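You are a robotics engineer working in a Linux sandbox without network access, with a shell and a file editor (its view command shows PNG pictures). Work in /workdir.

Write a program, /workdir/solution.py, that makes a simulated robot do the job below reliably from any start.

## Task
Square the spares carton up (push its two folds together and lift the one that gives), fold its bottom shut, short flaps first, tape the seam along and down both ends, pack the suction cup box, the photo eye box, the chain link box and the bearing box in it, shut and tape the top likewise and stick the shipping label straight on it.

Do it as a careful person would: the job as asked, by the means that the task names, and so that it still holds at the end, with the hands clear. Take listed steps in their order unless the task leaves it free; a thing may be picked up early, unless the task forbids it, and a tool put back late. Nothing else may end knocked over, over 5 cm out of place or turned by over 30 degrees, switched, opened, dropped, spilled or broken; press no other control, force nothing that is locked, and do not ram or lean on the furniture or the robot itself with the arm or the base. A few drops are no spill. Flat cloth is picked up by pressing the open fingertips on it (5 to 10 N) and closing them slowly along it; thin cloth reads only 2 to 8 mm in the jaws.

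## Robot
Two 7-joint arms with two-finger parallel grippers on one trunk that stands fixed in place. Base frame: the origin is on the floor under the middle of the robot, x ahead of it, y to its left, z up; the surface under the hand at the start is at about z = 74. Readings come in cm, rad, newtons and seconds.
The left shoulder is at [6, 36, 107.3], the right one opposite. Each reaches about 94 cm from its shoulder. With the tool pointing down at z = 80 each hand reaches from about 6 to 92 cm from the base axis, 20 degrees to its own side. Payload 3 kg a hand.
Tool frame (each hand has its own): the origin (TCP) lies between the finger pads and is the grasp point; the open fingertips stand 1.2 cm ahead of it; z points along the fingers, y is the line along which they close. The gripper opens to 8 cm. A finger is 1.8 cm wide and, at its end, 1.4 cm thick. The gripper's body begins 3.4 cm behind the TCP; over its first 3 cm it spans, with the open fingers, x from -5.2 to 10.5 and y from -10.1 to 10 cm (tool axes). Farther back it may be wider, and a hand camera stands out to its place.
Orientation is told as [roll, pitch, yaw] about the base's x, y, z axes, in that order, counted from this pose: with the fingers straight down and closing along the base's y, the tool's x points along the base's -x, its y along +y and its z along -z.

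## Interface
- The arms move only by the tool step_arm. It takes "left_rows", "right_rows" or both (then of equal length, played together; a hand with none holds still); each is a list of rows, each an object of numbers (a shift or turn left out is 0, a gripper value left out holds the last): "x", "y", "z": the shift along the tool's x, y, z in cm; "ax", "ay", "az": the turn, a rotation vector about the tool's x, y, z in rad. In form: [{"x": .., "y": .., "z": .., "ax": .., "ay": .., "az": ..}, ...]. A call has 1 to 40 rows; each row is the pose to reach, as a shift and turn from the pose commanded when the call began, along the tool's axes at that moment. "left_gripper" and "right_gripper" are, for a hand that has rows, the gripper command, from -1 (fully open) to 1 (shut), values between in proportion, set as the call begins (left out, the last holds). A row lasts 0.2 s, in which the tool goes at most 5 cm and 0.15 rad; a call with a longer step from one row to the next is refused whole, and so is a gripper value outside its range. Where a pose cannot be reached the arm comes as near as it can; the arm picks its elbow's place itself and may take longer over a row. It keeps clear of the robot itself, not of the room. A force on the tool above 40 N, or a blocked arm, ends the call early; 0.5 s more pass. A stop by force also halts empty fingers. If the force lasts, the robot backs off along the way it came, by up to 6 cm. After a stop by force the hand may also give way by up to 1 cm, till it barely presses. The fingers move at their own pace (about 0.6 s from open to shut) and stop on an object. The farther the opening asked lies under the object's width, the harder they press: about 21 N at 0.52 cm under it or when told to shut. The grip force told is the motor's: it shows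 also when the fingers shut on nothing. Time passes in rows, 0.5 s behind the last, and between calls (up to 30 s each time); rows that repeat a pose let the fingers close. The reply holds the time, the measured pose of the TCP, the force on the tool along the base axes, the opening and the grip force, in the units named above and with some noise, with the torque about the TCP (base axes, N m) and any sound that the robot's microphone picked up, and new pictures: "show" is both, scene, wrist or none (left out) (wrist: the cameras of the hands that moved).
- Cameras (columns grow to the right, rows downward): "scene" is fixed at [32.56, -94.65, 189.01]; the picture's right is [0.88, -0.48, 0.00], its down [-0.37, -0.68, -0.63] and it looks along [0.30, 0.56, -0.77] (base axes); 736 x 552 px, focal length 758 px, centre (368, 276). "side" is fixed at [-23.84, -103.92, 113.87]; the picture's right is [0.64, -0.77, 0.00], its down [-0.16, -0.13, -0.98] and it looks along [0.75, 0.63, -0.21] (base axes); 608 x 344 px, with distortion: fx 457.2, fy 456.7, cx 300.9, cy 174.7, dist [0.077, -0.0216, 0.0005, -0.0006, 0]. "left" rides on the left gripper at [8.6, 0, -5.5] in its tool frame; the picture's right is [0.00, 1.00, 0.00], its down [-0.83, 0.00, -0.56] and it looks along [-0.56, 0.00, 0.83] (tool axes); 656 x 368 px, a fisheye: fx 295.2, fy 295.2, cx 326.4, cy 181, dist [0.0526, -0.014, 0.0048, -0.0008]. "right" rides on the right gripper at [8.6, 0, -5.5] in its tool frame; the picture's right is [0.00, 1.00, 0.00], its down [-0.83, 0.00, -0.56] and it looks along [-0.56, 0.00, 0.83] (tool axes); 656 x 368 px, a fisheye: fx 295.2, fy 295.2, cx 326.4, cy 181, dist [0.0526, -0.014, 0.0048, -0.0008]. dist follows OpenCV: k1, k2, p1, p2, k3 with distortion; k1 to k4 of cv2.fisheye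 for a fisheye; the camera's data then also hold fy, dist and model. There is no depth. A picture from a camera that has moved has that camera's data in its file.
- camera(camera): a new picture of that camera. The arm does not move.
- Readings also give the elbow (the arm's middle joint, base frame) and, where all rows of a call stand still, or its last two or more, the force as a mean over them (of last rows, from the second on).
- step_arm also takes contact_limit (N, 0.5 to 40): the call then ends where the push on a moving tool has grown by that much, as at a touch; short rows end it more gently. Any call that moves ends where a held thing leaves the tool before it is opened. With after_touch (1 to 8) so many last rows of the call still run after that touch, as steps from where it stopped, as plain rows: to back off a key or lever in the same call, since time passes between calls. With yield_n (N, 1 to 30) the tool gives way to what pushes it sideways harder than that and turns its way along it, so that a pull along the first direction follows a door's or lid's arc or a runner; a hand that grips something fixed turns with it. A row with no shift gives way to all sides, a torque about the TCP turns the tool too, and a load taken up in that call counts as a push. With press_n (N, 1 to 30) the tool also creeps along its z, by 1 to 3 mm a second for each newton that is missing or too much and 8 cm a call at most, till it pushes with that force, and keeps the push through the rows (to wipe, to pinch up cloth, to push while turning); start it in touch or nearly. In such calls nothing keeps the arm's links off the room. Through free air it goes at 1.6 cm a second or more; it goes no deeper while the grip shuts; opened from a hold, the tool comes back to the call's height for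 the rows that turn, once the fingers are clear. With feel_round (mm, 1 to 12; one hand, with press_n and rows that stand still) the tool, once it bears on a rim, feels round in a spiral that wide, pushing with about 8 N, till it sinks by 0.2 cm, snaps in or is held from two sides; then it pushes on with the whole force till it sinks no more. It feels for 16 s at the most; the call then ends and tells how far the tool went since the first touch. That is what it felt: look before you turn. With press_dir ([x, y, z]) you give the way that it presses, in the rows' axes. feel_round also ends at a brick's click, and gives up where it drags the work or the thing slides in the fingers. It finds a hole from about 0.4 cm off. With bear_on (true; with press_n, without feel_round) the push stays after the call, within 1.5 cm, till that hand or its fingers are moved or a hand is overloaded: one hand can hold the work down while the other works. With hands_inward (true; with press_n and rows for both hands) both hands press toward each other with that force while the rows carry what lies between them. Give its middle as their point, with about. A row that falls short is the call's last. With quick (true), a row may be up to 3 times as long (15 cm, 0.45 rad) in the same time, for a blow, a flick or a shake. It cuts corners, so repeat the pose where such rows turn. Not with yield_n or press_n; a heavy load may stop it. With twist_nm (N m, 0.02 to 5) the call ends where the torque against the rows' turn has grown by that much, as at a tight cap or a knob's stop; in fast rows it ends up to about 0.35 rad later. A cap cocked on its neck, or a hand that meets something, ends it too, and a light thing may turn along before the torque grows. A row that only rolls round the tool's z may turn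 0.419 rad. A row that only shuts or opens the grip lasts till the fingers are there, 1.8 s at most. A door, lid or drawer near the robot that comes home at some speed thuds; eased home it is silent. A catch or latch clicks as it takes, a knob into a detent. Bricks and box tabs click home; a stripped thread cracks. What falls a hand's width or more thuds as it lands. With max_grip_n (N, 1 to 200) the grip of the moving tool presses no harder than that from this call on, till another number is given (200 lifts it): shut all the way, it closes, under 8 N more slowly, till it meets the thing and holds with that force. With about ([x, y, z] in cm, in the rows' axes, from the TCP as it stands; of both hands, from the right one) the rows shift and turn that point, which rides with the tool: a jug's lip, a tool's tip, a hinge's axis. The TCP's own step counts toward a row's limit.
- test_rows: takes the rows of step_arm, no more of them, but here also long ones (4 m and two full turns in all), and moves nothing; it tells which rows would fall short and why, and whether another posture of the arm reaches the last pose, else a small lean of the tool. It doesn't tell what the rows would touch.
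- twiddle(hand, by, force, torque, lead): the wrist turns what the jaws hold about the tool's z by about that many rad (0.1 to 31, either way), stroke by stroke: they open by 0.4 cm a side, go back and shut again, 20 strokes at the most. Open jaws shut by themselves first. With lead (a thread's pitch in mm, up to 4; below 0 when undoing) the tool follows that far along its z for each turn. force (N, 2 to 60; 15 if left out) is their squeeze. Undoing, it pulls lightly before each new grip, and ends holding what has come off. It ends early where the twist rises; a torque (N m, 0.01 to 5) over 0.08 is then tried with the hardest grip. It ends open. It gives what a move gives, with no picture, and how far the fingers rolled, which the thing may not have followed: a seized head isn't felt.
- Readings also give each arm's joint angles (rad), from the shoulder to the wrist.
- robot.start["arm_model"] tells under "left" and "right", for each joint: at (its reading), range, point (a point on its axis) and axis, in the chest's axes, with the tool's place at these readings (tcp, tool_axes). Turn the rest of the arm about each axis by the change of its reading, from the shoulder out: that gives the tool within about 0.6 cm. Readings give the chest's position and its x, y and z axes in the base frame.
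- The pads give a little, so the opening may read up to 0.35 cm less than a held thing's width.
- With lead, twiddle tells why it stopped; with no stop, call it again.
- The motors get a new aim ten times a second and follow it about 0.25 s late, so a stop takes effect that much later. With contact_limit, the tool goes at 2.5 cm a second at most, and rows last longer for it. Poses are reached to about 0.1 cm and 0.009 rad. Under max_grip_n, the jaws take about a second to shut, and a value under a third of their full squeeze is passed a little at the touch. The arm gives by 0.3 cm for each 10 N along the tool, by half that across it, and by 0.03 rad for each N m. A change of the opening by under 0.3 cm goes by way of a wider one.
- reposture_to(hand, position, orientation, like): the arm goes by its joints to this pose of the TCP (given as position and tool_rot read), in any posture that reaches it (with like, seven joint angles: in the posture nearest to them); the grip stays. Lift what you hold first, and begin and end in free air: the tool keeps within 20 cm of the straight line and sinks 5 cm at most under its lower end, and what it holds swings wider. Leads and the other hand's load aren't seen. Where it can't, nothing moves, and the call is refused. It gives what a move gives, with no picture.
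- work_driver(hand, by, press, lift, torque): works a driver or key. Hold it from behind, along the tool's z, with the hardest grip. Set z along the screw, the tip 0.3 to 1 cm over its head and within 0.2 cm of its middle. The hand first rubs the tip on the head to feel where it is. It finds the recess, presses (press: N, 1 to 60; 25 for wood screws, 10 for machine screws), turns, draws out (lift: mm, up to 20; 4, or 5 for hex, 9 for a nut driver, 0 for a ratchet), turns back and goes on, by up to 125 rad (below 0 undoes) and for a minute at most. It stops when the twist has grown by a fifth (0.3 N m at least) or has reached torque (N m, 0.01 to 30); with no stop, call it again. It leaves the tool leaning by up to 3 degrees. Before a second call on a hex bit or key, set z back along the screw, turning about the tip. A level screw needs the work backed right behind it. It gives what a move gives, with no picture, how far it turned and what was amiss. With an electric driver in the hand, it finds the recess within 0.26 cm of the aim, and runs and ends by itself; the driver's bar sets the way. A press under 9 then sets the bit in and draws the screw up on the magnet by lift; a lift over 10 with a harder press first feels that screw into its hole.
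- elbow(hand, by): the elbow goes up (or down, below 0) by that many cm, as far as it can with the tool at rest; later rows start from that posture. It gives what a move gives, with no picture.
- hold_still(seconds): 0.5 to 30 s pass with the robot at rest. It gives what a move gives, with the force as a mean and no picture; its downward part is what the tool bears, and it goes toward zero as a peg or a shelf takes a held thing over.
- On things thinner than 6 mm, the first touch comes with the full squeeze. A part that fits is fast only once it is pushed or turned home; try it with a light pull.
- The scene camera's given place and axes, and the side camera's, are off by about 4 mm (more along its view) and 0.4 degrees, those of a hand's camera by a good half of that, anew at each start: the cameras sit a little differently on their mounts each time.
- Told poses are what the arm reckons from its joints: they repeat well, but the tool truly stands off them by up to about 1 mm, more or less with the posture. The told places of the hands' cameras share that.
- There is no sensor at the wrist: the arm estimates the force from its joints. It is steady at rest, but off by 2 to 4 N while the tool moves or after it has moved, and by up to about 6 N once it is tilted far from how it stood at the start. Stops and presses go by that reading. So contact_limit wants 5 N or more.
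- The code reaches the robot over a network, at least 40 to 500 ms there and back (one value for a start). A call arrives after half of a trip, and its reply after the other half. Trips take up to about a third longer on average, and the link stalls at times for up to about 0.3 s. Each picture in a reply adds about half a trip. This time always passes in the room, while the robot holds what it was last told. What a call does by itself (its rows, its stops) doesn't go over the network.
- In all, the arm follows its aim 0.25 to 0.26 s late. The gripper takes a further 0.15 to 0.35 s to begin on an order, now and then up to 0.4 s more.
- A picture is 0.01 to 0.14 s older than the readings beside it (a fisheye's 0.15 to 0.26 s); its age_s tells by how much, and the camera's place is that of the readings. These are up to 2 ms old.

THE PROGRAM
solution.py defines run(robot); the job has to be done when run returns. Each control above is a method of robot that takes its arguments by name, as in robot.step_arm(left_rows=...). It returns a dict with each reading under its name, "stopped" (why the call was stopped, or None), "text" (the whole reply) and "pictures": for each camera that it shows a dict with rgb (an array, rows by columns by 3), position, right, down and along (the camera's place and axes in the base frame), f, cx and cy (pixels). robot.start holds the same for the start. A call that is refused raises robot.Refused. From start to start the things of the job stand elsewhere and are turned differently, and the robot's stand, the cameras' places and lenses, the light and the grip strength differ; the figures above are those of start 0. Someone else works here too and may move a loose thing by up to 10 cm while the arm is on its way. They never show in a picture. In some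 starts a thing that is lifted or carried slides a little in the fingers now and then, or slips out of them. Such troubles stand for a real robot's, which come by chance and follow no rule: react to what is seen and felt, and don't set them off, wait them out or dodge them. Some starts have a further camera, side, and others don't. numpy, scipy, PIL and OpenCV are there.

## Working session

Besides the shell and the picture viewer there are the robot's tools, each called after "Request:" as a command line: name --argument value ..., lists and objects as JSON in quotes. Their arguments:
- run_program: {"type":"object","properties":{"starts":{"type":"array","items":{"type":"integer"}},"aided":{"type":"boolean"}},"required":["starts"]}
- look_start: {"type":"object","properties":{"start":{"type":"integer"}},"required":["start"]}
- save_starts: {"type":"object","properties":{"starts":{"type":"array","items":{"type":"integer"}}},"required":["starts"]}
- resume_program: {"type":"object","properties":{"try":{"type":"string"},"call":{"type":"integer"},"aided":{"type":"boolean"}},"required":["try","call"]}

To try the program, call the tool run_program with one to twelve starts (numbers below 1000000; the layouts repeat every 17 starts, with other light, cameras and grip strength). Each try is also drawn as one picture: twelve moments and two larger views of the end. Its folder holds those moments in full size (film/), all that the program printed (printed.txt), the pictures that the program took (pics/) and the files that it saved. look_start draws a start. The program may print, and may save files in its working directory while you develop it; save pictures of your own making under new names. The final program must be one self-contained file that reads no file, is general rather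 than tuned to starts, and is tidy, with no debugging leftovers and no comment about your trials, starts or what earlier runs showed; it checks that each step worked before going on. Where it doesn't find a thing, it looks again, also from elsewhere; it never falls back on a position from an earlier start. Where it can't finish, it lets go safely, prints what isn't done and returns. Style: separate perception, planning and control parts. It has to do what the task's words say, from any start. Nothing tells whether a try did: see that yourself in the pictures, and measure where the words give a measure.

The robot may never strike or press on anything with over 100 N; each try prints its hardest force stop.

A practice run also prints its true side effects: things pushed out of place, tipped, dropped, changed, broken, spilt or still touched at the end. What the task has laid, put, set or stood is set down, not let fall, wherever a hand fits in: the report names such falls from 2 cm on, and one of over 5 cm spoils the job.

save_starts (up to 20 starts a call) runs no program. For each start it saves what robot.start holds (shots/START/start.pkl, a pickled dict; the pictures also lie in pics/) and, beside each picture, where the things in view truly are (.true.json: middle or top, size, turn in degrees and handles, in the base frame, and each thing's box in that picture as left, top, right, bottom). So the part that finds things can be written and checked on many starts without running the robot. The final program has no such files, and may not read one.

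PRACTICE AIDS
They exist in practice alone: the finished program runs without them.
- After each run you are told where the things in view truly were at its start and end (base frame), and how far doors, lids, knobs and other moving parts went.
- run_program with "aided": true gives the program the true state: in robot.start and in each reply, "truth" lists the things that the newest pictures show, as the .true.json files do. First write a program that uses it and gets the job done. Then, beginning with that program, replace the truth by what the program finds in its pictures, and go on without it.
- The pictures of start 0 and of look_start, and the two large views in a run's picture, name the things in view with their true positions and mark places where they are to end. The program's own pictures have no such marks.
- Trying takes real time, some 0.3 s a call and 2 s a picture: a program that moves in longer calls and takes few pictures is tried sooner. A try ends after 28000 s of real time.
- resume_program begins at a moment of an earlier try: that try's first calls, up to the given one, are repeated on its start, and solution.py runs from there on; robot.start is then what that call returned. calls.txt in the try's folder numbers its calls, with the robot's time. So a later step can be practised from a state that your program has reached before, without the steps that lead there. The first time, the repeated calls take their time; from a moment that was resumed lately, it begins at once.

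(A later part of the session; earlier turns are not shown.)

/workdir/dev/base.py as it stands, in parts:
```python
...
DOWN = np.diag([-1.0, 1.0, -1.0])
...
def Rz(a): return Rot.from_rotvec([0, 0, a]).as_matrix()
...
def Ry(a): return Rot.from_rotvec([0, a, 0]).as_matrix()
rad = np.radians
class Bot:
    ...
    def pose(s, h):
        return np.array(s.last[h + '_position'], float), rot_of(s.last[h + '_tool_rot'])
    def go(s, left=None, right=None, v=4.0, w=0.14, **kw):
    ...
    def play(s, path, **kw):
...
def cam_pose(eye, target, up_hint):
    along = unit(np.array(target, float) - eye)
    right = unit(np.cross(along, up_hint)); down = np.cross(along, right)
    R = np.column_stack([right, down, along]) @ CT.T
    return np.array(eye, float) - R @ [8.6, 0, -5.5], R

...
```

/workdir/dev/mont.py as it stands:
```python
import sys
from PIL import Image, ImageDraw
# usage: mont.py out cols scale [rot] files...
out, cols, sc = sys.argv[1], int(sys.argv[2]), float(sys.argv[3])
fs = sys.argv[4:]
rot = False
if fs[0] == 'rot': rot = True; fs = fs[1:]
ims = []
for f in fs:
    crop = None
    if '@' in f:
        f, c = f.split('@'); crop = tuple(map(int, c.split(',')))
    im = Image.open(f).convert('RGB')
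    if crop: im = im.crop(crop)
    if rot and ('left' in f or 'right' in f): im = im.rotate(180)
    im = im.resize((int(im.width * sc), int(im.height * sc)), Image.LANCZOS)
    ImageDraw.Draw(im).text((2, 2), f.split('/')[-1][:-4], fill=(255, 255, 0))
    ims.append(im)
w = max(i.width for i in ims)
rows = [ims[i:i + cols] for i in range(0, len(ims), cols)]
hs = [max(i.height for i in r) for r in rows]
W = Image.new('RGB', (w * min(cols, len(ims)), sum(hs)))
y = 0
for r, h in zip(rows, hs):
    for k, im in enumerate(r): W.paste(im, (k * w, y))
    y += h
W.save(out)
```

View /workdir/pics/m.png

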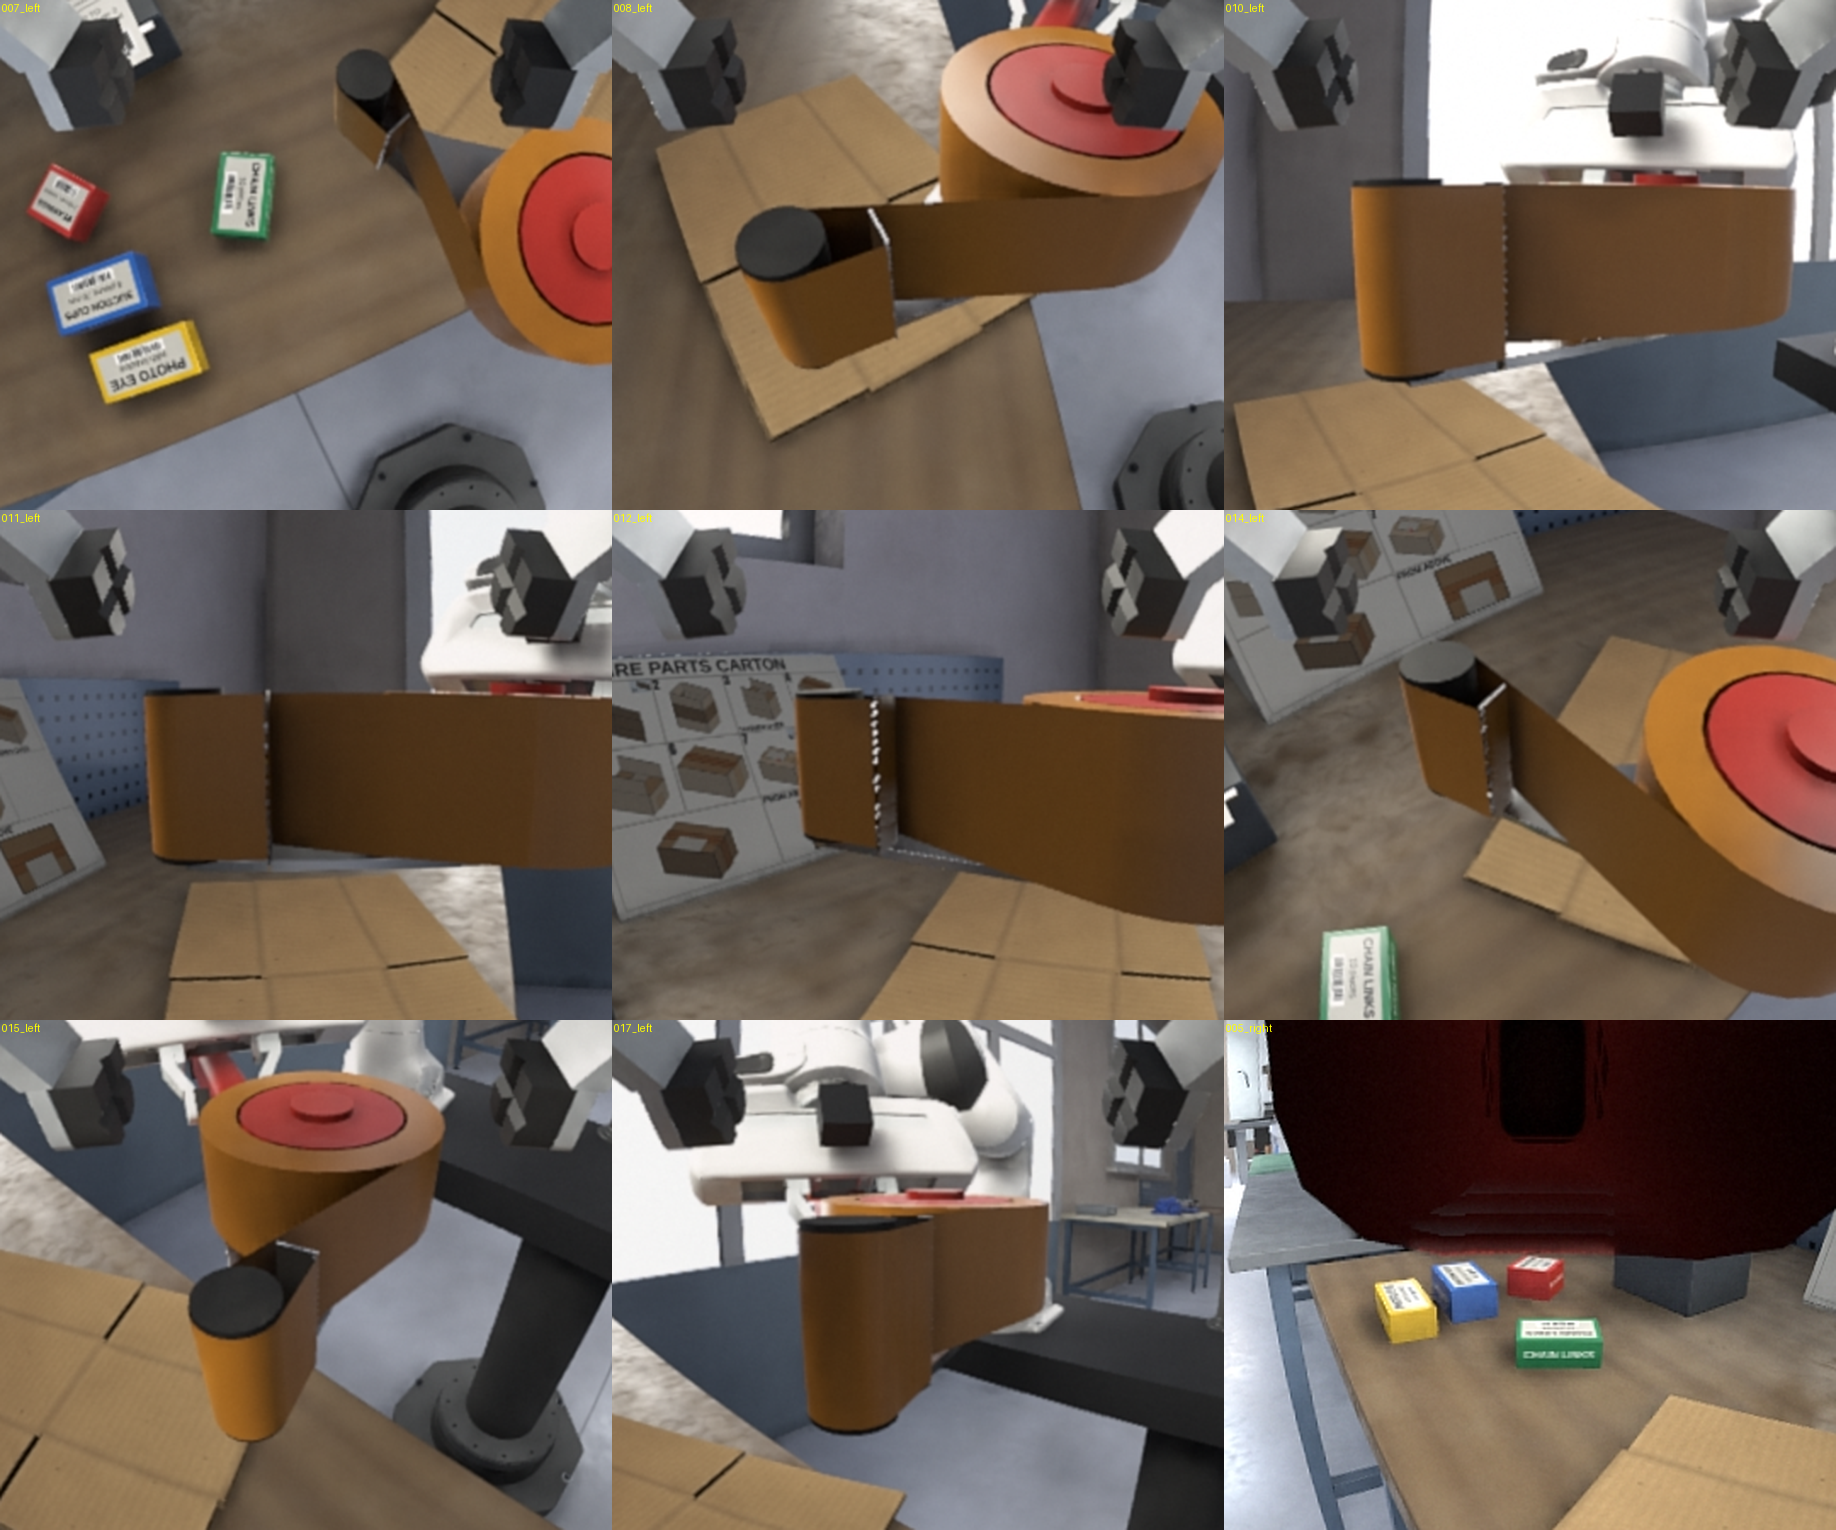

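```bash
cd /workdir && cat >> dev/base.py <<'EOF'

def project(cam, P):
    P = np.asarray(P, float); d = P - cam['position']
    x, y, z = d @ cam['right'], d @ cam['down'], d @ cam['along']
    k = cam.get('dist'); m = cam.get('model')
    if m == 'fisheye':
        r = np.hypot(x, y) + 1e-9; t = np.arctan2(r, z); t2 = t * t
        s = t * (1 + t2 * (k[0] + t2 * (k[1] + t2 * (k[2] + t2 * k[3])))) / r
        u, v = x * s, y * s; bad = t > 1.45
    else:
        bad = z < 1; z = np.maximum(z, 1); u, v = x / z, y / z
        if k is not None:
            r2 = u * u + v * v; s = 1 + r2 * (k[0] + r2 * (k[1] + r2 * k[4])); bad = bad | (r2 > 1.2)
            u, v = u * s + 2 * k[2] * u * v + k[3] * (r2 + 2 * u * u), v * s + k[2] * (r2 + 2 * v * v) + 2 * k[3] * u * v
    uv = np.stack([cam['cx'] + cam['f'] * u, cam['cy'] + cam.get('fy', cam['f']) * v], -1)
    return np.where(np.asarray(bad)[..., None], -1e4, uv)

def ray(cam, uv):
    uv = np.asarray(uv, float)
    u = (uv[..., 0] - cam['cx']) / cam['f']; v = (uv[..., 1] - cam['cy']) / cam.get('fy', cam['f'])
    k = cam.get('dist'); r = np.hypot(u, v) + 1e-9
    if cam.get('model') == 'fisheye':
        t = r.copy()
        for _ in range(8): t2 = t * t; t = r / (1 + t2 * (k[0] + t2 * (k[1] + t2 * (k[2] + t2 * k[3]))))
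        d = np.stack([u / r * np.sin(t), v / r * np.sin(t), np.cos(t)], -1)
    else:
        t = r.copy()
        if k is not None:
            for _ in range(8): t2 = t * t; t = r / (1 + t2 * (k[0] + t2 * (k[1] + t2 * k[4])))
        d = np.stack([u * t / r, v * t / r, np.ones_like(u)], -1); d /= np.linalg.norm(d, axis=-1, keepdims=True)
    return d @ np.array([cam['right'], cam['down'], cam['along']])

def ortho(cam, origin, ex, ey, nx, ny):
    """pixel (i,j) shows origin + i*ex + j*ey"""
    I, J = np.meshgrid(np.arange(nx), np.arange(ny))
    uv = project(cam, np.asarray(origin) + I[..., None] * np.asarray(ex) + J[..., None] * np.asarray(ey)).astype(np.float32)
    return cv2.remap(cam['rgb'], uv[..., 0], uv[..., 1], cv2.INTER_CUBIC)
EOF
cd dev && python3 - <<'EOF'
from base import *
from PIL import Image
log=pickle.load(open('/workdir/runs/005_start9/log.pkl','rb'))
Y=Rz(rad(60)); c=np.array([56.3,-9.25,95.0])
ims=[]
def grid(im,x0,y0,s):
    im=im.copy()
    for x in range(int(x0),int(x0+im.shape[1]*s)+1):
        for y in range(int(y0-im.shape[0]*s),int(y0)+1):
            cv2.circle(im,(int((x-x0)/s),int((y0-y)/s)),2 if x%5==0 and y%5==0 else 1,(0,255,0) if x%5==0 and y%5==0 else (0,255,255),-1)
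    return im
for i in (4,5,9):
    cam=log[i]['pictures']['left']; s=.04
    ims.append(grid(ortho(cam,c+Y@[0,8,2.45],Y@[s,0,0],Y@[0,-s,0],425,400),0,8,s))
top=np.hstack(ims)
log=pickle.load(open('/workdir/runs/004_start9/log.pkl','rb'))
Y=Rz(rad(-12)); c=np.array([85.7,-52.7,76.9]); s=.055
cam=log[1]['pictures']['right']
a=grid(ortho(cam,c+Y@[-17,8,2.45],Y@[s,0,0],Y@[0,-s,0],637,290),-17,8,s)
b=grid(ortho(cam,c+Y@[-17,8,1.3],Y@[s,0,0],Y@[0,-s,0],638,290),-17,8,s)
Image.fromarray(np.vstack([top,np.hstack([a,b])])).save('/workdir/pics/m.png')
EOF
```

```text
(no output)
```

View /workdir/pics/m.png

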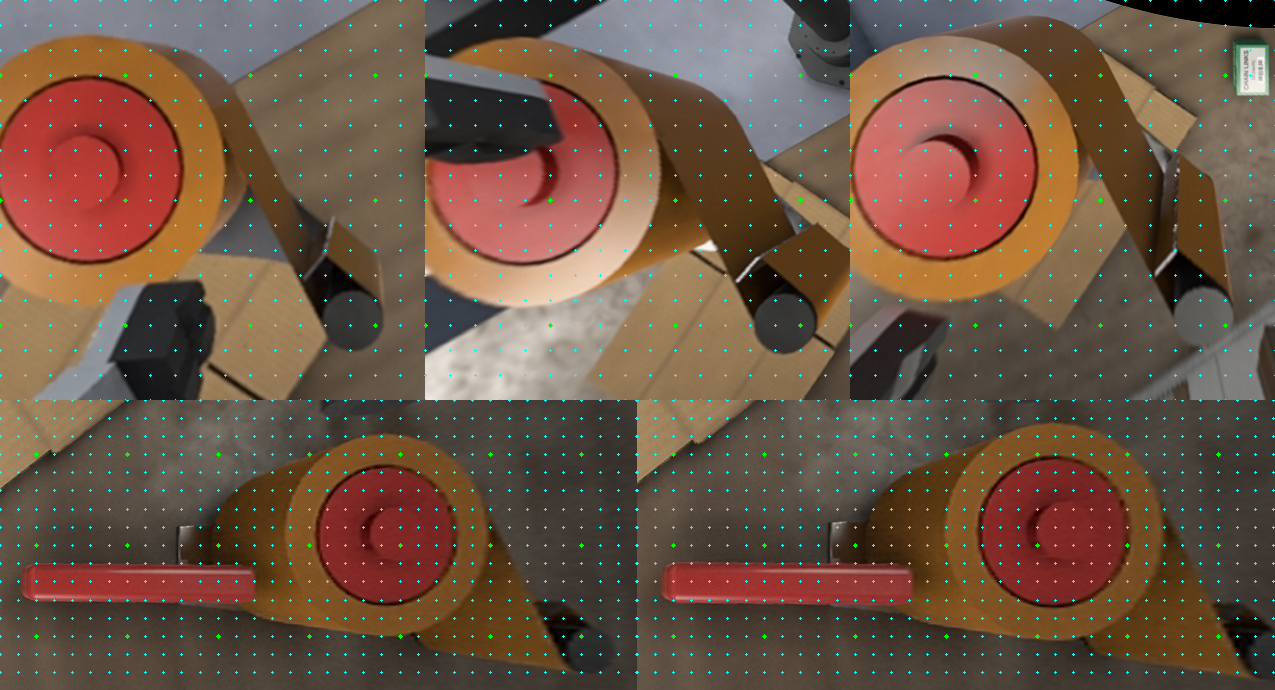

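```bash
cd /workdir
cd dev && python3 - <<'EOF'
from base import *
from PIL import Image
ims=[]
for s in range(17):
    st=pickle.load(open(f'/workdir/shots/{s}/start.pkl','rb'))
    k=.33
    im=ortho(st['pictures']['scene'],[115,55,74],[0,-k,0],[-k,0,0],int(135/k),int(70/k))
    for x in range(50,115,10):
        for y in range(-70,55,10):
            cv2.circle(im,(int((55-y)/k),int((115-x)/k)),2 if y==0 else 1,(255,0,0) if x==60 else (0,255,0),-1)
    cv2.putText(im,str(s),(3,15),0,.5,(255,255,0),2)
    ims.append(im)
ims.append(ims[0]*0)
Image.fromarray(np.vstack([np.hstack(ims[i:i+3]) for i in range(0,18,3)])).save('/workdir/pics/m.png')
EOF
```

```text
(no output)
```

View /workdir/pics/m.png

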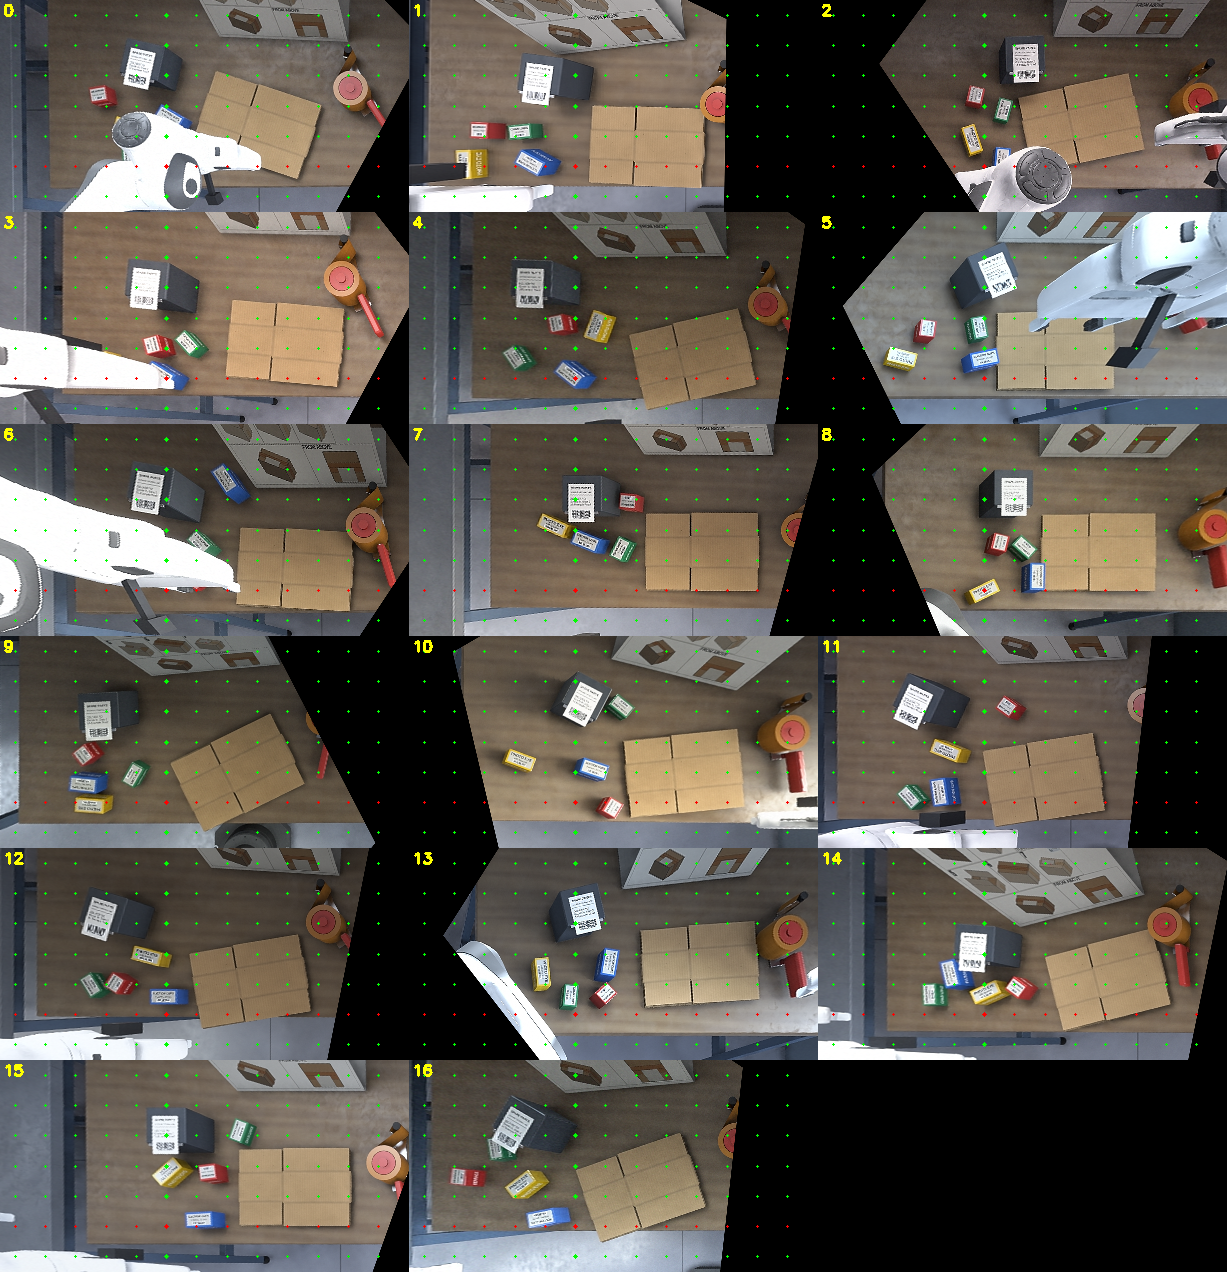

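```bash
cd /workdir && cat >> dev/base.py <<'EOF'

def state(r):
    out = []
    for t in r.get('truth') or []:
        n = t['name']
        if n == 'spares carton': out.insert(0, f"C{t['centre']} y{t['yaw']:.0f} t{t['tilt']}")
        elif 'now' in t: out.append(''.join(w[0] if w != 'back' else 'k' for w in n.split()[2:4]) + f"={t['now']:.0f}")
    return ' '.join(sorted(out))
def F(r): return f"FL{r['left_force']} FR{r['right_force']}"
EOF
cat dev/base.py > solution.py; cat >> solution.py <<'EOF'

def run(robot):
    b = Bot(robot); log = []
    # hand shape
    for yaw in (0, -90):
        b.go(right=(np.array([55, -15, 100.]), Rz(rad(yaw)) @ DOWN), left=cam_pose(np.array([53, 15, 107.]), (53, -15, 107), (0, 0, -1)), right_gripper=-1 if yaw == 0 else 1, left_gripper=-1)
        log.append((b.pose('right'), robot.camera(camera='left')))
    c = np.array([67.5, -17.2, 74.]); Y = Rz(rad(-92 + 90))
    P = lambda *v: c + Y @ v
    RL = Y @ Rz(rad(-90)) @ Ry(rad(-25)) @ DOWN
    RR = Y @ Rz(rad(90)) @ Ry(rad(-25)) @ DOWN
    b.go(left=(P(0, 13.5, 12), RL), right=(P(0, -29.5, 12), RR), left_gripper=1, right_gripper=1)
    r = b.go(left=(P(0, 12.8, 1.6), RL), right=(P(0, -28.5, 1.6), RR), v=2); print(F(r), r['left_position'], r['right_position'])
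    r = b.go(right=(P(0, -25.5, 1.6), RR), v=.15, contact_limit=6); print(F(r), r['left_position'], r['right_position'])
    r = robot.camera(camera='side'); print(state(r))
    p0 = b.cmd['right'][0]; a0 = 2
    for a1 in (8, 20, 45, 70, 90):
        path = [(p0 + Y @ [0, 14.7 * (1 - np.cos(rad(a))) + .1, 14.7 * (np.sin(rad(a)) - np.sin(rad(2))) * (1 - .15 * a / 90)], RR) for a in np.linspace(a0, a1, 9)[1:]]
        a0 = a1
        r = b.play({'right': path}, show='scene'); print(a1, F(r), state(r))
    r = b.go(right=(b.cmd['right'][0] + Y @ [0, -16, 3], RR), v=1, show='scene'); print(F(r), state(r))
    r = robot.hold_still(seconds=5); print(state(r))
    r = robot.camera(camera='side'); print(state(r))
    pickle.dump(log, open('log.pkl', 'wb'))
EOF
```

```text
(no output)
```

Request:
run_program --starts '[1]' --aided true

```text
start 1: the program ran to its end; ended at 38 s after 16 calls; force stops 0; side effects: none; picture: runs/006_start1/film.png
truly, at the start (base frame, cm): spares carton middle [67.5, -17.2, 74.2], turned -92.0 degrees; suction cup box middle [62.2, 8.7, 75.8], turned 61.0 degrees; spares carton inside top [63.1, -17.1, 81.8], turned -92.0 degrees; photo eye box middle [61.5, 30.3, 75.5], turned 2.0 degrees; chain link box middle [71.8, 13.5, 75.3], turned -84.0 degrees; bearing box middle [72.2, 24.8, 75.7], turned -92.0 degrees; shipping label middle [85.3, 0.4, 81.5], turned -98.0 degrees; spares carton back bottom flap middle [58.1, -31.9, 75.1], turned to 0.0 degrees (shut 90.0, open 0.0); spares carton back wall middle [67.0, -32.2, 75.1], turned to 178.0 degrees (shut 90.0, open 0.0); spares carton right bottom flap middle [58.4, -35.4, 74.4], turned to -0.0 degrees (shut 90.0, open 0.0); spares carton right wall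 middle [66.8, -35.7, 74.4], turned to 2.0 degrees (shut 90.0, open 0.0); spares carton back top flap middle [75.8, -32.5, 75.1], turned to 0.0 degrees (shut 90.0, open 0.0); spares carton right top flap middle [75.3, -36.0, 74.4], turned to -0.0 degrees (shut 90.0, open 0.0); spares carton front bottom flap middle [58.6, -16.9, 74.2], turned to 0.0 degrees (shut 90.0, open 0.0); spares carton left bottom flap middle [59.1, -13.4, 74.8], turned to 0.0 degrees (shut 90.0, open 0.0); spares carton left wall middle [67.6, -13.7, 74.8], turned to 2.0 degrees (shut 90.0, open 0.0)
truly, at the end (base frame, cm): spares carton middle [67.5, -17.2, 74.2], turned -92.0 degrees; suction cup box middle [62.2, 8.7, 75.8], turned 61.0 degrees; spares carton inside top [63.1, -17.1, 81.8], turned -92.0 degrees; photo eye box middle [61.5, 30.3, 75.5], turned 2.0 degrees; chain link box middle [71.8, 13.5, 75.3], turned -84.0 degrees; bearing box middle [72.2, 24.8, 75.7], turned -92.0 degrees; shipping label middle [85.3, 0.4, 81.5], turned -98.0 degrees; spares carton left wall middle [67.6, -13.7, 74.8], turned to 2.0 degrees (shut 90.0, open 0.0); spares carton left bottom flap middle [59.1, -13.4, 74.8], turned to 0.0 degrees (shut 90.0, open 0.0); spares carton left top flap middle [76.1, -14.0, 74.8], turned to 0.0 degrees (shut 90.0, open 0.0); spares carton front bottom flap middle [58.6, -16.9, 74.2], turned to 0.0 degrees (shut 90.0, open 0.0); spares carton front top flap middle [76.4, -17.5, 74.2], turned to 0.0 degrees (shut 90.0, open 0.0); red tape gun middle [77.1, -52.1, 76.9], turned 31.0 degrees; spares carton right wall middle [66.8, -35.7, 74.4], turned to 2.0 degrees (shut 90.0, open 0.0); label feeder middle [87.9, 0.0, 77.7], turned -98.0 degrees; spares carton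 right top flap middle [75.3, -36.0, 74.4], turned to -0.0 degrees (shut 90.0, open 0.0)
truly, parts that move: spares carton back bottom flap turns from 90 (shut) to 0 (open) degrees: 0 at the start, 0 to 0 on the way, 0 at the end; spares carton back wall turns from 90 (shut) to 0 (open) degrees: 178 at the start, 178 to 178 on the way, 178 at the end; spares carton right bottom flap turns from 90 (shut) to 0 (open) degrees: -0 at the start, -0 to -0 on the way, -0 at the end; spares carton right wall turns from 90 (shut) to 0 (open) degrees: 2 at the start, 2 to 2 on the way, 2 at the end; spares carton back top flap turns from 90 (shut) to 0 (open) degrees: 0 at the start, 0 to 0 on the way, 0 at the end; spares carton right top flap turns from 90 (shut) to 0 (open) degrees: -0 at the start, -0 to -0 on the way, -0 at the end; spares carton front bottom flap turns from 90 (shut) to 0 (open) degrees: 0 at the start, 0 to 0 on the way, 0 at the end; spares carton left bottom flap turns from 90 (shut) to 0 (open) degrees: 0 at the start, 0 to 0 on the way, 0 at the end
FL[-0.6, 0.5, 0.3] FR[-2.4, 1.2, 21.4] [67.9, -4.41, 75.59] [66.93, -45.88, 76.56]
call 5 STOPPED stopped in row 4 (right hand): the force on the tool changed by as much as was asked; the commanded pose now lies on the row's line, as far along as the tool got
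FL[-0.4, 0.5, 0.7] FR[-1.9, 0.5, 2.4] [67.92, -4.41, 75.58] [66.95, -45.57, 76.52]
C[67.5, -17.2, 74.2] y-92 t0 fb=0 kw=178 lb=0 lt=0 lw=2 rb=-0 rt=-0 rw=2
8 FL[0.1, 0.6, 0.3] FR[-1.8, 1.0, -0.3] C[67.5, -17.2, 74.2] y-92 t0 fb=0 ft=0 kb=0 kt=0 kw=178 lb=0 lt=0 lw=2
20 FL[0.1, 0.3, -0.5] FR[-0.2, 1.2, 1.6] C[67.5, -17.2, 74.2] y-92 t0 fb=0 kw=178 lb=0 lt=0 lw=2 rb=-0 rt=-0 rw=2
45 FL[0.3, 0.5, 0.1] FR[-0.8, 0.7, 2.5] C[67.5, -17.2, 74.2] y-92 t0 fb=0 ft=0 kw=178 lb=0 lt=0 lw=2 rb=-0 rt=-0 rw=2
70 FL[-0.1, 0.5, -0.1] FR[-0.9, 0.0, 1.7] C[67.5, -17.2, 74.2] y-92 t0 fb=0 ft=0 kt=0 kw=178 lb=0 lt=0 lw=2 rt=-0 rw=2
90 FL[-0.7, 0.7, 0.5] FR[-0.9, -0.1, 1.1] C[67.5, -17.2, 74.2] y-92 t0 fb=0 ft=0 kb=0 kt=0 kw=178 lb=0 lt=0 lw=2 rw=2
FL[-0.2, 0.8, -0.3] FR[-1.1, 0.2, 0.6] C[67.5, -17.2, 74.2] y-92 t0 fb=0 ft=0 lb=0 lt=0 lw=2 rt=-0 rw=2
C[67.5, -17.2, 74.2] y-92 t0 fb=0 ft=0 lb=0 lt=0 lw=2 rt=-0 rw=2
C[67.5, -17.2, 74.2] y-92 t0 fb=0 ft=0 lb=0 lt=0 lw=2 rt=-0 rw=2
```

```bash
cd /workdir; ls runs/006_start1/pics | grep png | tr '\n' ' '; cd dev;  python3 - <<'EOF'
from base import *
from PIL import Image
log=pickle.load(open('/workdir/runs/006_start1/log.pkl','rb'))
ims=[]
for k,((p,R),r) in enumerate(log):
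    s=.05; e=R[:,k]
    im=ortho(r['pictures']['left'],p-15*e-25*R[:,2],e*s,R[:,2]*s,600,560)
    for x in range(-15,16):
        for y in range(-25,4):
            b=x%5==0 and y%5==0
            cv2.circle(im,(int((x+15)/s),int((y+25)/s)),2 if b else 1,(255,0,0) if b else (0,200,255),-1)
    ims.append(im)
Image.fromarray(np.hstack(ims)).save('/workdir/pics/m.png')
EOF
```

```text
000_left.png 000_right.png 000_scene.png 000_side.png 002_left.png 005_left.png 010_side.png 011_scene.png 012_scene.png 013_scene.png 014_scene.png 015_scene.png 016_scene.png 019_side.png 
```

View /workdir/pics/m.png

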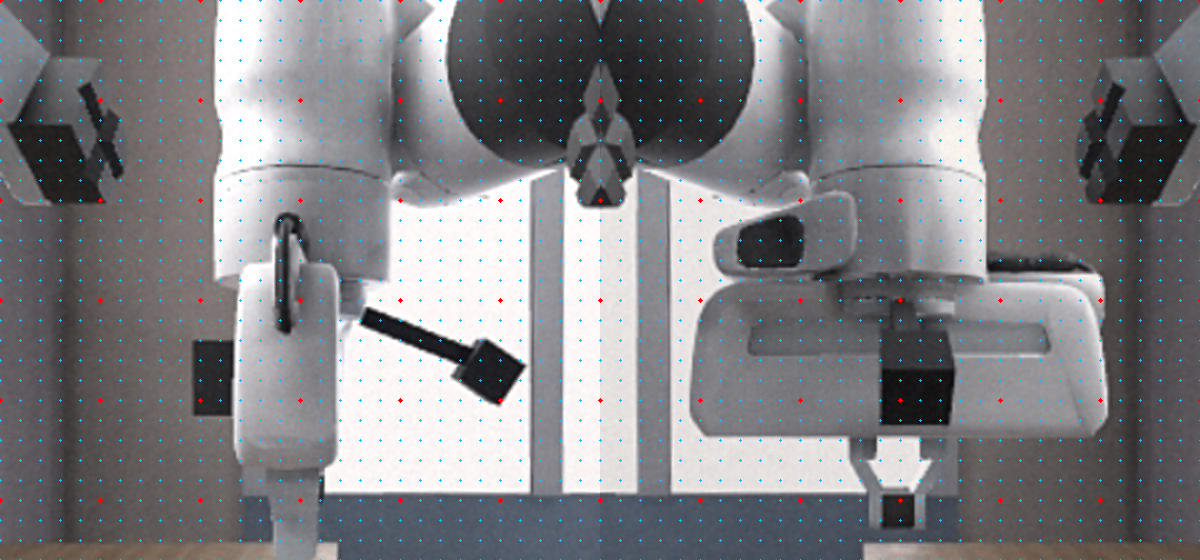

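```bash
cd /workdir
cat dev/base.py > solution.py; cat >> solution.py <<'EOF'

def run(robot):
    b = Bot(robot); log = []
    c = np.array([67.5, -17.2, 74.]); Y = Rz(rad(-92 + 90))
    P = lambda *v: c + Y @ v
    b.go(right=(P(0, -7.5, 4), Y @ DOWN))
    r = b.play({'right': [b.cmd['right']] * 10}, press_n=10); print(F(r), r['right_position'], r['text'][-400:])
    b.cmd['right'] = b.pose('right'); h = b.cmd['right'][0][2] - 74
    c = np.array([63, -13, 74.]); Y = np.eye(3)
    r = b.go(right=(P(0, -7.5, h), DOWN), v=.7, press_n=10); print(F(r), r['right_position'])
    b.cmd['right'] = b.pose('right')
    r = b.go(right=(P(0, -7.5, 12), DOWN), show='wrist'); print(state(r))
    RL = Y @ Rz(rad(-90)) @ Ry(rad(-25)) @ DOWN
    RR = Y @ Rz(rad(90)) @ Ry(rad(0)) @ DOWN
    b.go(left=(P(0, 13.5, 12), RL), right=(P(0, -28.5, 12), RR), left_gripper=1, right_gripper=1)
    RL = Y @ Rz(rad(-90)) @ Ry(rad(-10)) @ DOWN
    r = b.go(left=(P(0, 12.3, 1.5), RL), right=(P(0, -27.8, 1.5), RR), v=2); print(F(r), r['left_position'], r['right_position'])
    r = b.go(right=(P(0, -25.5, 1.5), RR), v=.1, contact_limit=6); print(F(r), r['left_position'], r['right_position'])
    r = robot.camera(camera='side'); print(state(r))
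    p0 = b.cmd['right'][0]; a0 = 2
    for a1 in (8, 20, 45, 60):
        path = [(p0 + Y @ [0, 14.7 * (1 - np.cos(rad(a))) + .15, 14.7 * (np.sin(rad(a)) - np.sin(rad(2))) * (1 - .15 * a / 90)], RR) for a in np.linspace(a0, a1, 9)[(a0>2):]]
        a0 = a1
        r = b.play({'right': path}, show='scene'); print(a1, F(r), state(r))
    r = robot.camera(camera='side'); print(state(r))
    r = b.go(right=(b.cmd['right'][0] + Y @ [0, -10, 0], RR), v=1, show='scene'); print(F(r), state(r))
    r = robot.hold_still(seconds=5)
    r = robot.camera(camera='side'); print(state(r))
EOF
```

```text
(no output)
```

Request:
run_program --starts '[1]' --aided true

```text
start 1: the program ran to its end; ended at 35 s after 16 calls; force stops 0; side effects: none; picture: runs/007_start1/film.png
truly, at the start (base frame, cm): spares carton middle [67.5, -17.2, 74.2], turned -92.0 degrees; suction cup box middle [62.2, 8.7, 75.8], turned 61.0 degrees; spares carton inside top [63.1, -17.1, 81.8], turned -92.0 degrees; photo eye box middle [61.5, 30.3, 75.5], turned 2.0 degrees; chain link box middle [71.8, 13.5, 75.3], turned -84.0 degrees; bearing box middle [72.2, 24.8, 75.7], turned -92.0 degrees; shipping label middle [85.3, 0.4, 81.5], turned -98.0 degrees; spares carton back bottom flap middle [58.1, -31.9, 75.1], turned to 0.0 degrees (shut 90.0, open 0.0); spares carton back wall middle [67.0, -32.2, 75.1], turned to 178.0 degrees (shut 90.0, open 0.0); spares carton right bottom flap middle [58.4, -35.4, 74.4], turned to -0.0 degrees (shut 90.0, open 0.0); spares carton right wall middle [66.8, -35.7, 74.4], turned to 2.0 degrees (shut 90.0, open 0.0); spares carton back top flap middle [75.8, -32.5, 75.1], turned to 0.0 degrees (shut 90.0, open 0.0); spares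 carton right top flap middle [75.3, -36.0, 74.4], turned to -0.0 degrees (shut 90.0, open 0.0); spares carton front bottom flap middle [58.6, -16.9, 74.2], turned to 0.0 degrees (shut 90.0, open 0.0); spares carton left bottom flap middle [59.1, -13.4, 74.8], turned to 0.0 degrees (shut 90.0, open 0.0); spares carton left wall middle [67.6, -13.7, 74.8], turned to 2.0 degrees (shut 90.0, open 0.0)
truly, at the end (base frame, cm): spares carton middle [63.5, -13.3, 74.2], turned -92.0 degrees; suction cup box middle [62.2, 8.7, 75.8], turned 61.0 degrees; spares carton inside top [59.1, -13.2, 81.8], turned -92.0 degrees; photo eye box middle [61.5, 30.3, 75.5], turned 2.0 degrees; chain link box middle [71.8, 13.5, 75.3], turned -84.0 degrees; bearing box middle [72.2, 24.8, 75.7], turned -92.0 degrees; shipping label middle [85.3, 0.4, 81.5], turned -98.0 degrees; spares carton left wall middle [63.6, -9.8, 74.8], turned to 2.0 degrees (shut 90.0, open 0.0); spares carton left bottom flap middle [55.1, -9.6, 74.8], turned to 0.0 degrees (shut 90.0, open 0.0); spares carton left top flap middle [72.1, -10.1, 74.8], turned to 0.0 degrees (shut 90.0, open 0.0); spares carton front bottom flap middle [54.6, -13.1, 74.2], turned to 0.1 degrees (shut 90.0, open 0.0); spares carton front top flap middle [72.4, -13.6, 74.2], turned to 0.0 degrees (shut 90.0, open 0.0); spares carton right wall middle [63.0, -31.9, 74.4], turned to 2.0 degrees (shut 90.0, open 0.0); spares carton right top flap middle [71.5, -32.1, 74.4], turned to -0.0 degrees (shut 90.0, open 0.0); spares carton right bottom flap middle [54.5, -31.6, 74.4], turned to -0.0 degrees (shut 90.0, open 0.0); spares carton back wall middle [63.1, -28.3, 75.1], turned to 178.0 degrees (shut 90.0, open 0.0)
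truly, parts that move: spares carton back bottom flap turns from 90 (shut) to 0 (open) degrees: 0 at the start, 0 to 0 on the way, 0 at the end; spares carton back wall turns from 90 (shut) to 0 (open) degrees: 178 at the start, 178 to 178 on the way, 178 at the end; spares carton right bottom flap turns from 90 (shut) to 0 (open) degrees: -0 at the start, -0 to -0 on the way, -0 at the end; spares carton right wall turns from 90 (shut) to 0 (open) degrees: 2 at the start, 2 to 2 on the way, 2 at the end; spares carton back top flap turns from 90 (shut) to 0 (open) degrees: 0 at the start, 0 to 0 on the way, 0 at the end; spares carton right top flap turns from 90 (shut) to 0 (open) degrees: -0 at the start, -0 to -0 on the way, -0 at the end; spares carton front bottom flap turns from 90 (shut) to 0 (open) degrees: 0 at the start, 0 to 0.1 on the way, 0.1 at the end; spares carton left bottom flap turns from 90 (shut) to 0 (open) degrees: 0 at the start, 0 to 0 on the way, 0 at the end
FL[0.2, 0.2, -0.2] FR[-1.4, 1.4, 9.1] [67.3, -24.66, 76.41] ht_mean force: [-1.31, 1.07, 4.14]
right_moment: [-0.27, -0.07, 0.09]
right_finger_gap: 8.0
right_grasp_force: 0.0
right_joint angles: [0.173, 0.71, 0.01, 1.895, -0.021, 0.538, 0.227]
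right_elbow: [32.4, -31.28, 125.89]
right joints allow a turn about the tool's z of: [2.443, -4.538]
chest position: [-0.01, 0.01, 107.29]
chest axes: [[1.0, 0.0, 0.0002], [0.0, 1.0, -0.0001], [-0.0002, 0.0001, 1.0]]
FL[-0.5, 0.5, 0.1] FR[2.7, -1.4, 9.6] [63.14, -20.6, 76.4]
C[63.5, -13.3, 74.2] y-92 t0 fb=0 ft=0 kb=0 kt=0 kw=178 lb=0 lt=0 lw=2 rw=2
FL[-0.2, 1.1, 0.7] FR[-1.8, 1.3, 5.1] [63.03, -0.74, 75.58] [62.91, -40.62, 75.19]
call 7 STOPPED stopped in row 6 (right hand): the force on the tool changed by as much as was asked; the commanded pose now lies on the row's line, as far along as the tool got
FL[-0.5, 0.6, 0.8] FR[-1.9, 0.6, 6.0] [63.0, -0.72, 75.54] [62.91, -40.6, 75.19]
C[63.5, -13.3, 74.2] y-92 t0 fb=0 kt=0 kw=178 lb=0 lt=0 lw=2 rb=-0 rt=-0 rw=2
8 FL[0.4, 0.8, 0.2] FR[-2.5, 1.7, 0.7] C[63.5, -13.3, 74.2] y-92 t0 fb=0 kt=0 kw=178 lb=0 lt=0 lw=2 rb=-0 rt=-0 rw=2
20 FL[0.3, 0.2, -0.4] FR[0.4, 1.2, 0.7] C[63.5, -13.3, 74.2] y-92 t0 fb=0 kt=0 kw=178 lb=0 lt=0 lw=2 rb=-0 rt=-0 rw=2
45 FL[0.3, -0.1, 0.1] FR[0.0, -0.6, 0.2] C[63.5, -13.3, 74.2] y-92 t0 kb=0 kt=0 kw=178 lb=0 lt=0 lw=2 rb=-0 rt=-0 rw=2
60 FL[0.3, 0.3, 0.0] FR[-0.2, -0.3, 0.4] C[63.5, -13.3, 74.2] y-92 t0 kb=0 kt=0 kw=178 lb=0 lt=0 lw=2 rb=-0 rt=-0 rw=2
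C[63.5, -13.3, 74.2] y-92 t0 kb=0 kt=0 kw=178 lb=0 lt=0 lw=2 rb=-0 rt=-0 rw=2
FL[-0.3, 0.3, 0.3] FR[-1.0, 2.7, 1.5] C[63.5, -13.3, 74.2] y-92 t0 fb=0 ft=0 kw=178 lb=0 lt=0 lw=2 rb=-0 rt=-0 rw=2
C[63.5, -13.3, 74.2] y-92 t0 fb=0 ft=0 kw=178 lb=0 lt=0 lw=2 rb=-0 rt=-0 rw=2
```

```bash
cd /workdir; cat > dev/last.sh <<'EOF'
#!/bin/bash
# last.sh pattern cols scale [crop] [skip] [count]
D=$(ls -d /workdir/runs/* | tail -1)
F=$(ls $D/pics/*.png | grep -v /000_ | grep -E "$1" | tail -n +$((${5:-0}+1)) | head -${6:-99} | sed "s/\$/$4/")
echo $D $(echo $F | wc -w)
python3 /workdir/dev/mont.py /workdir/pics/m.png $2 $3 rot $F
EOF
chmod +x dev/last.sh; dev/last.sh side 3 2 @200,60,480,280
```

```text
/workdir/runs/007_start1 3
```

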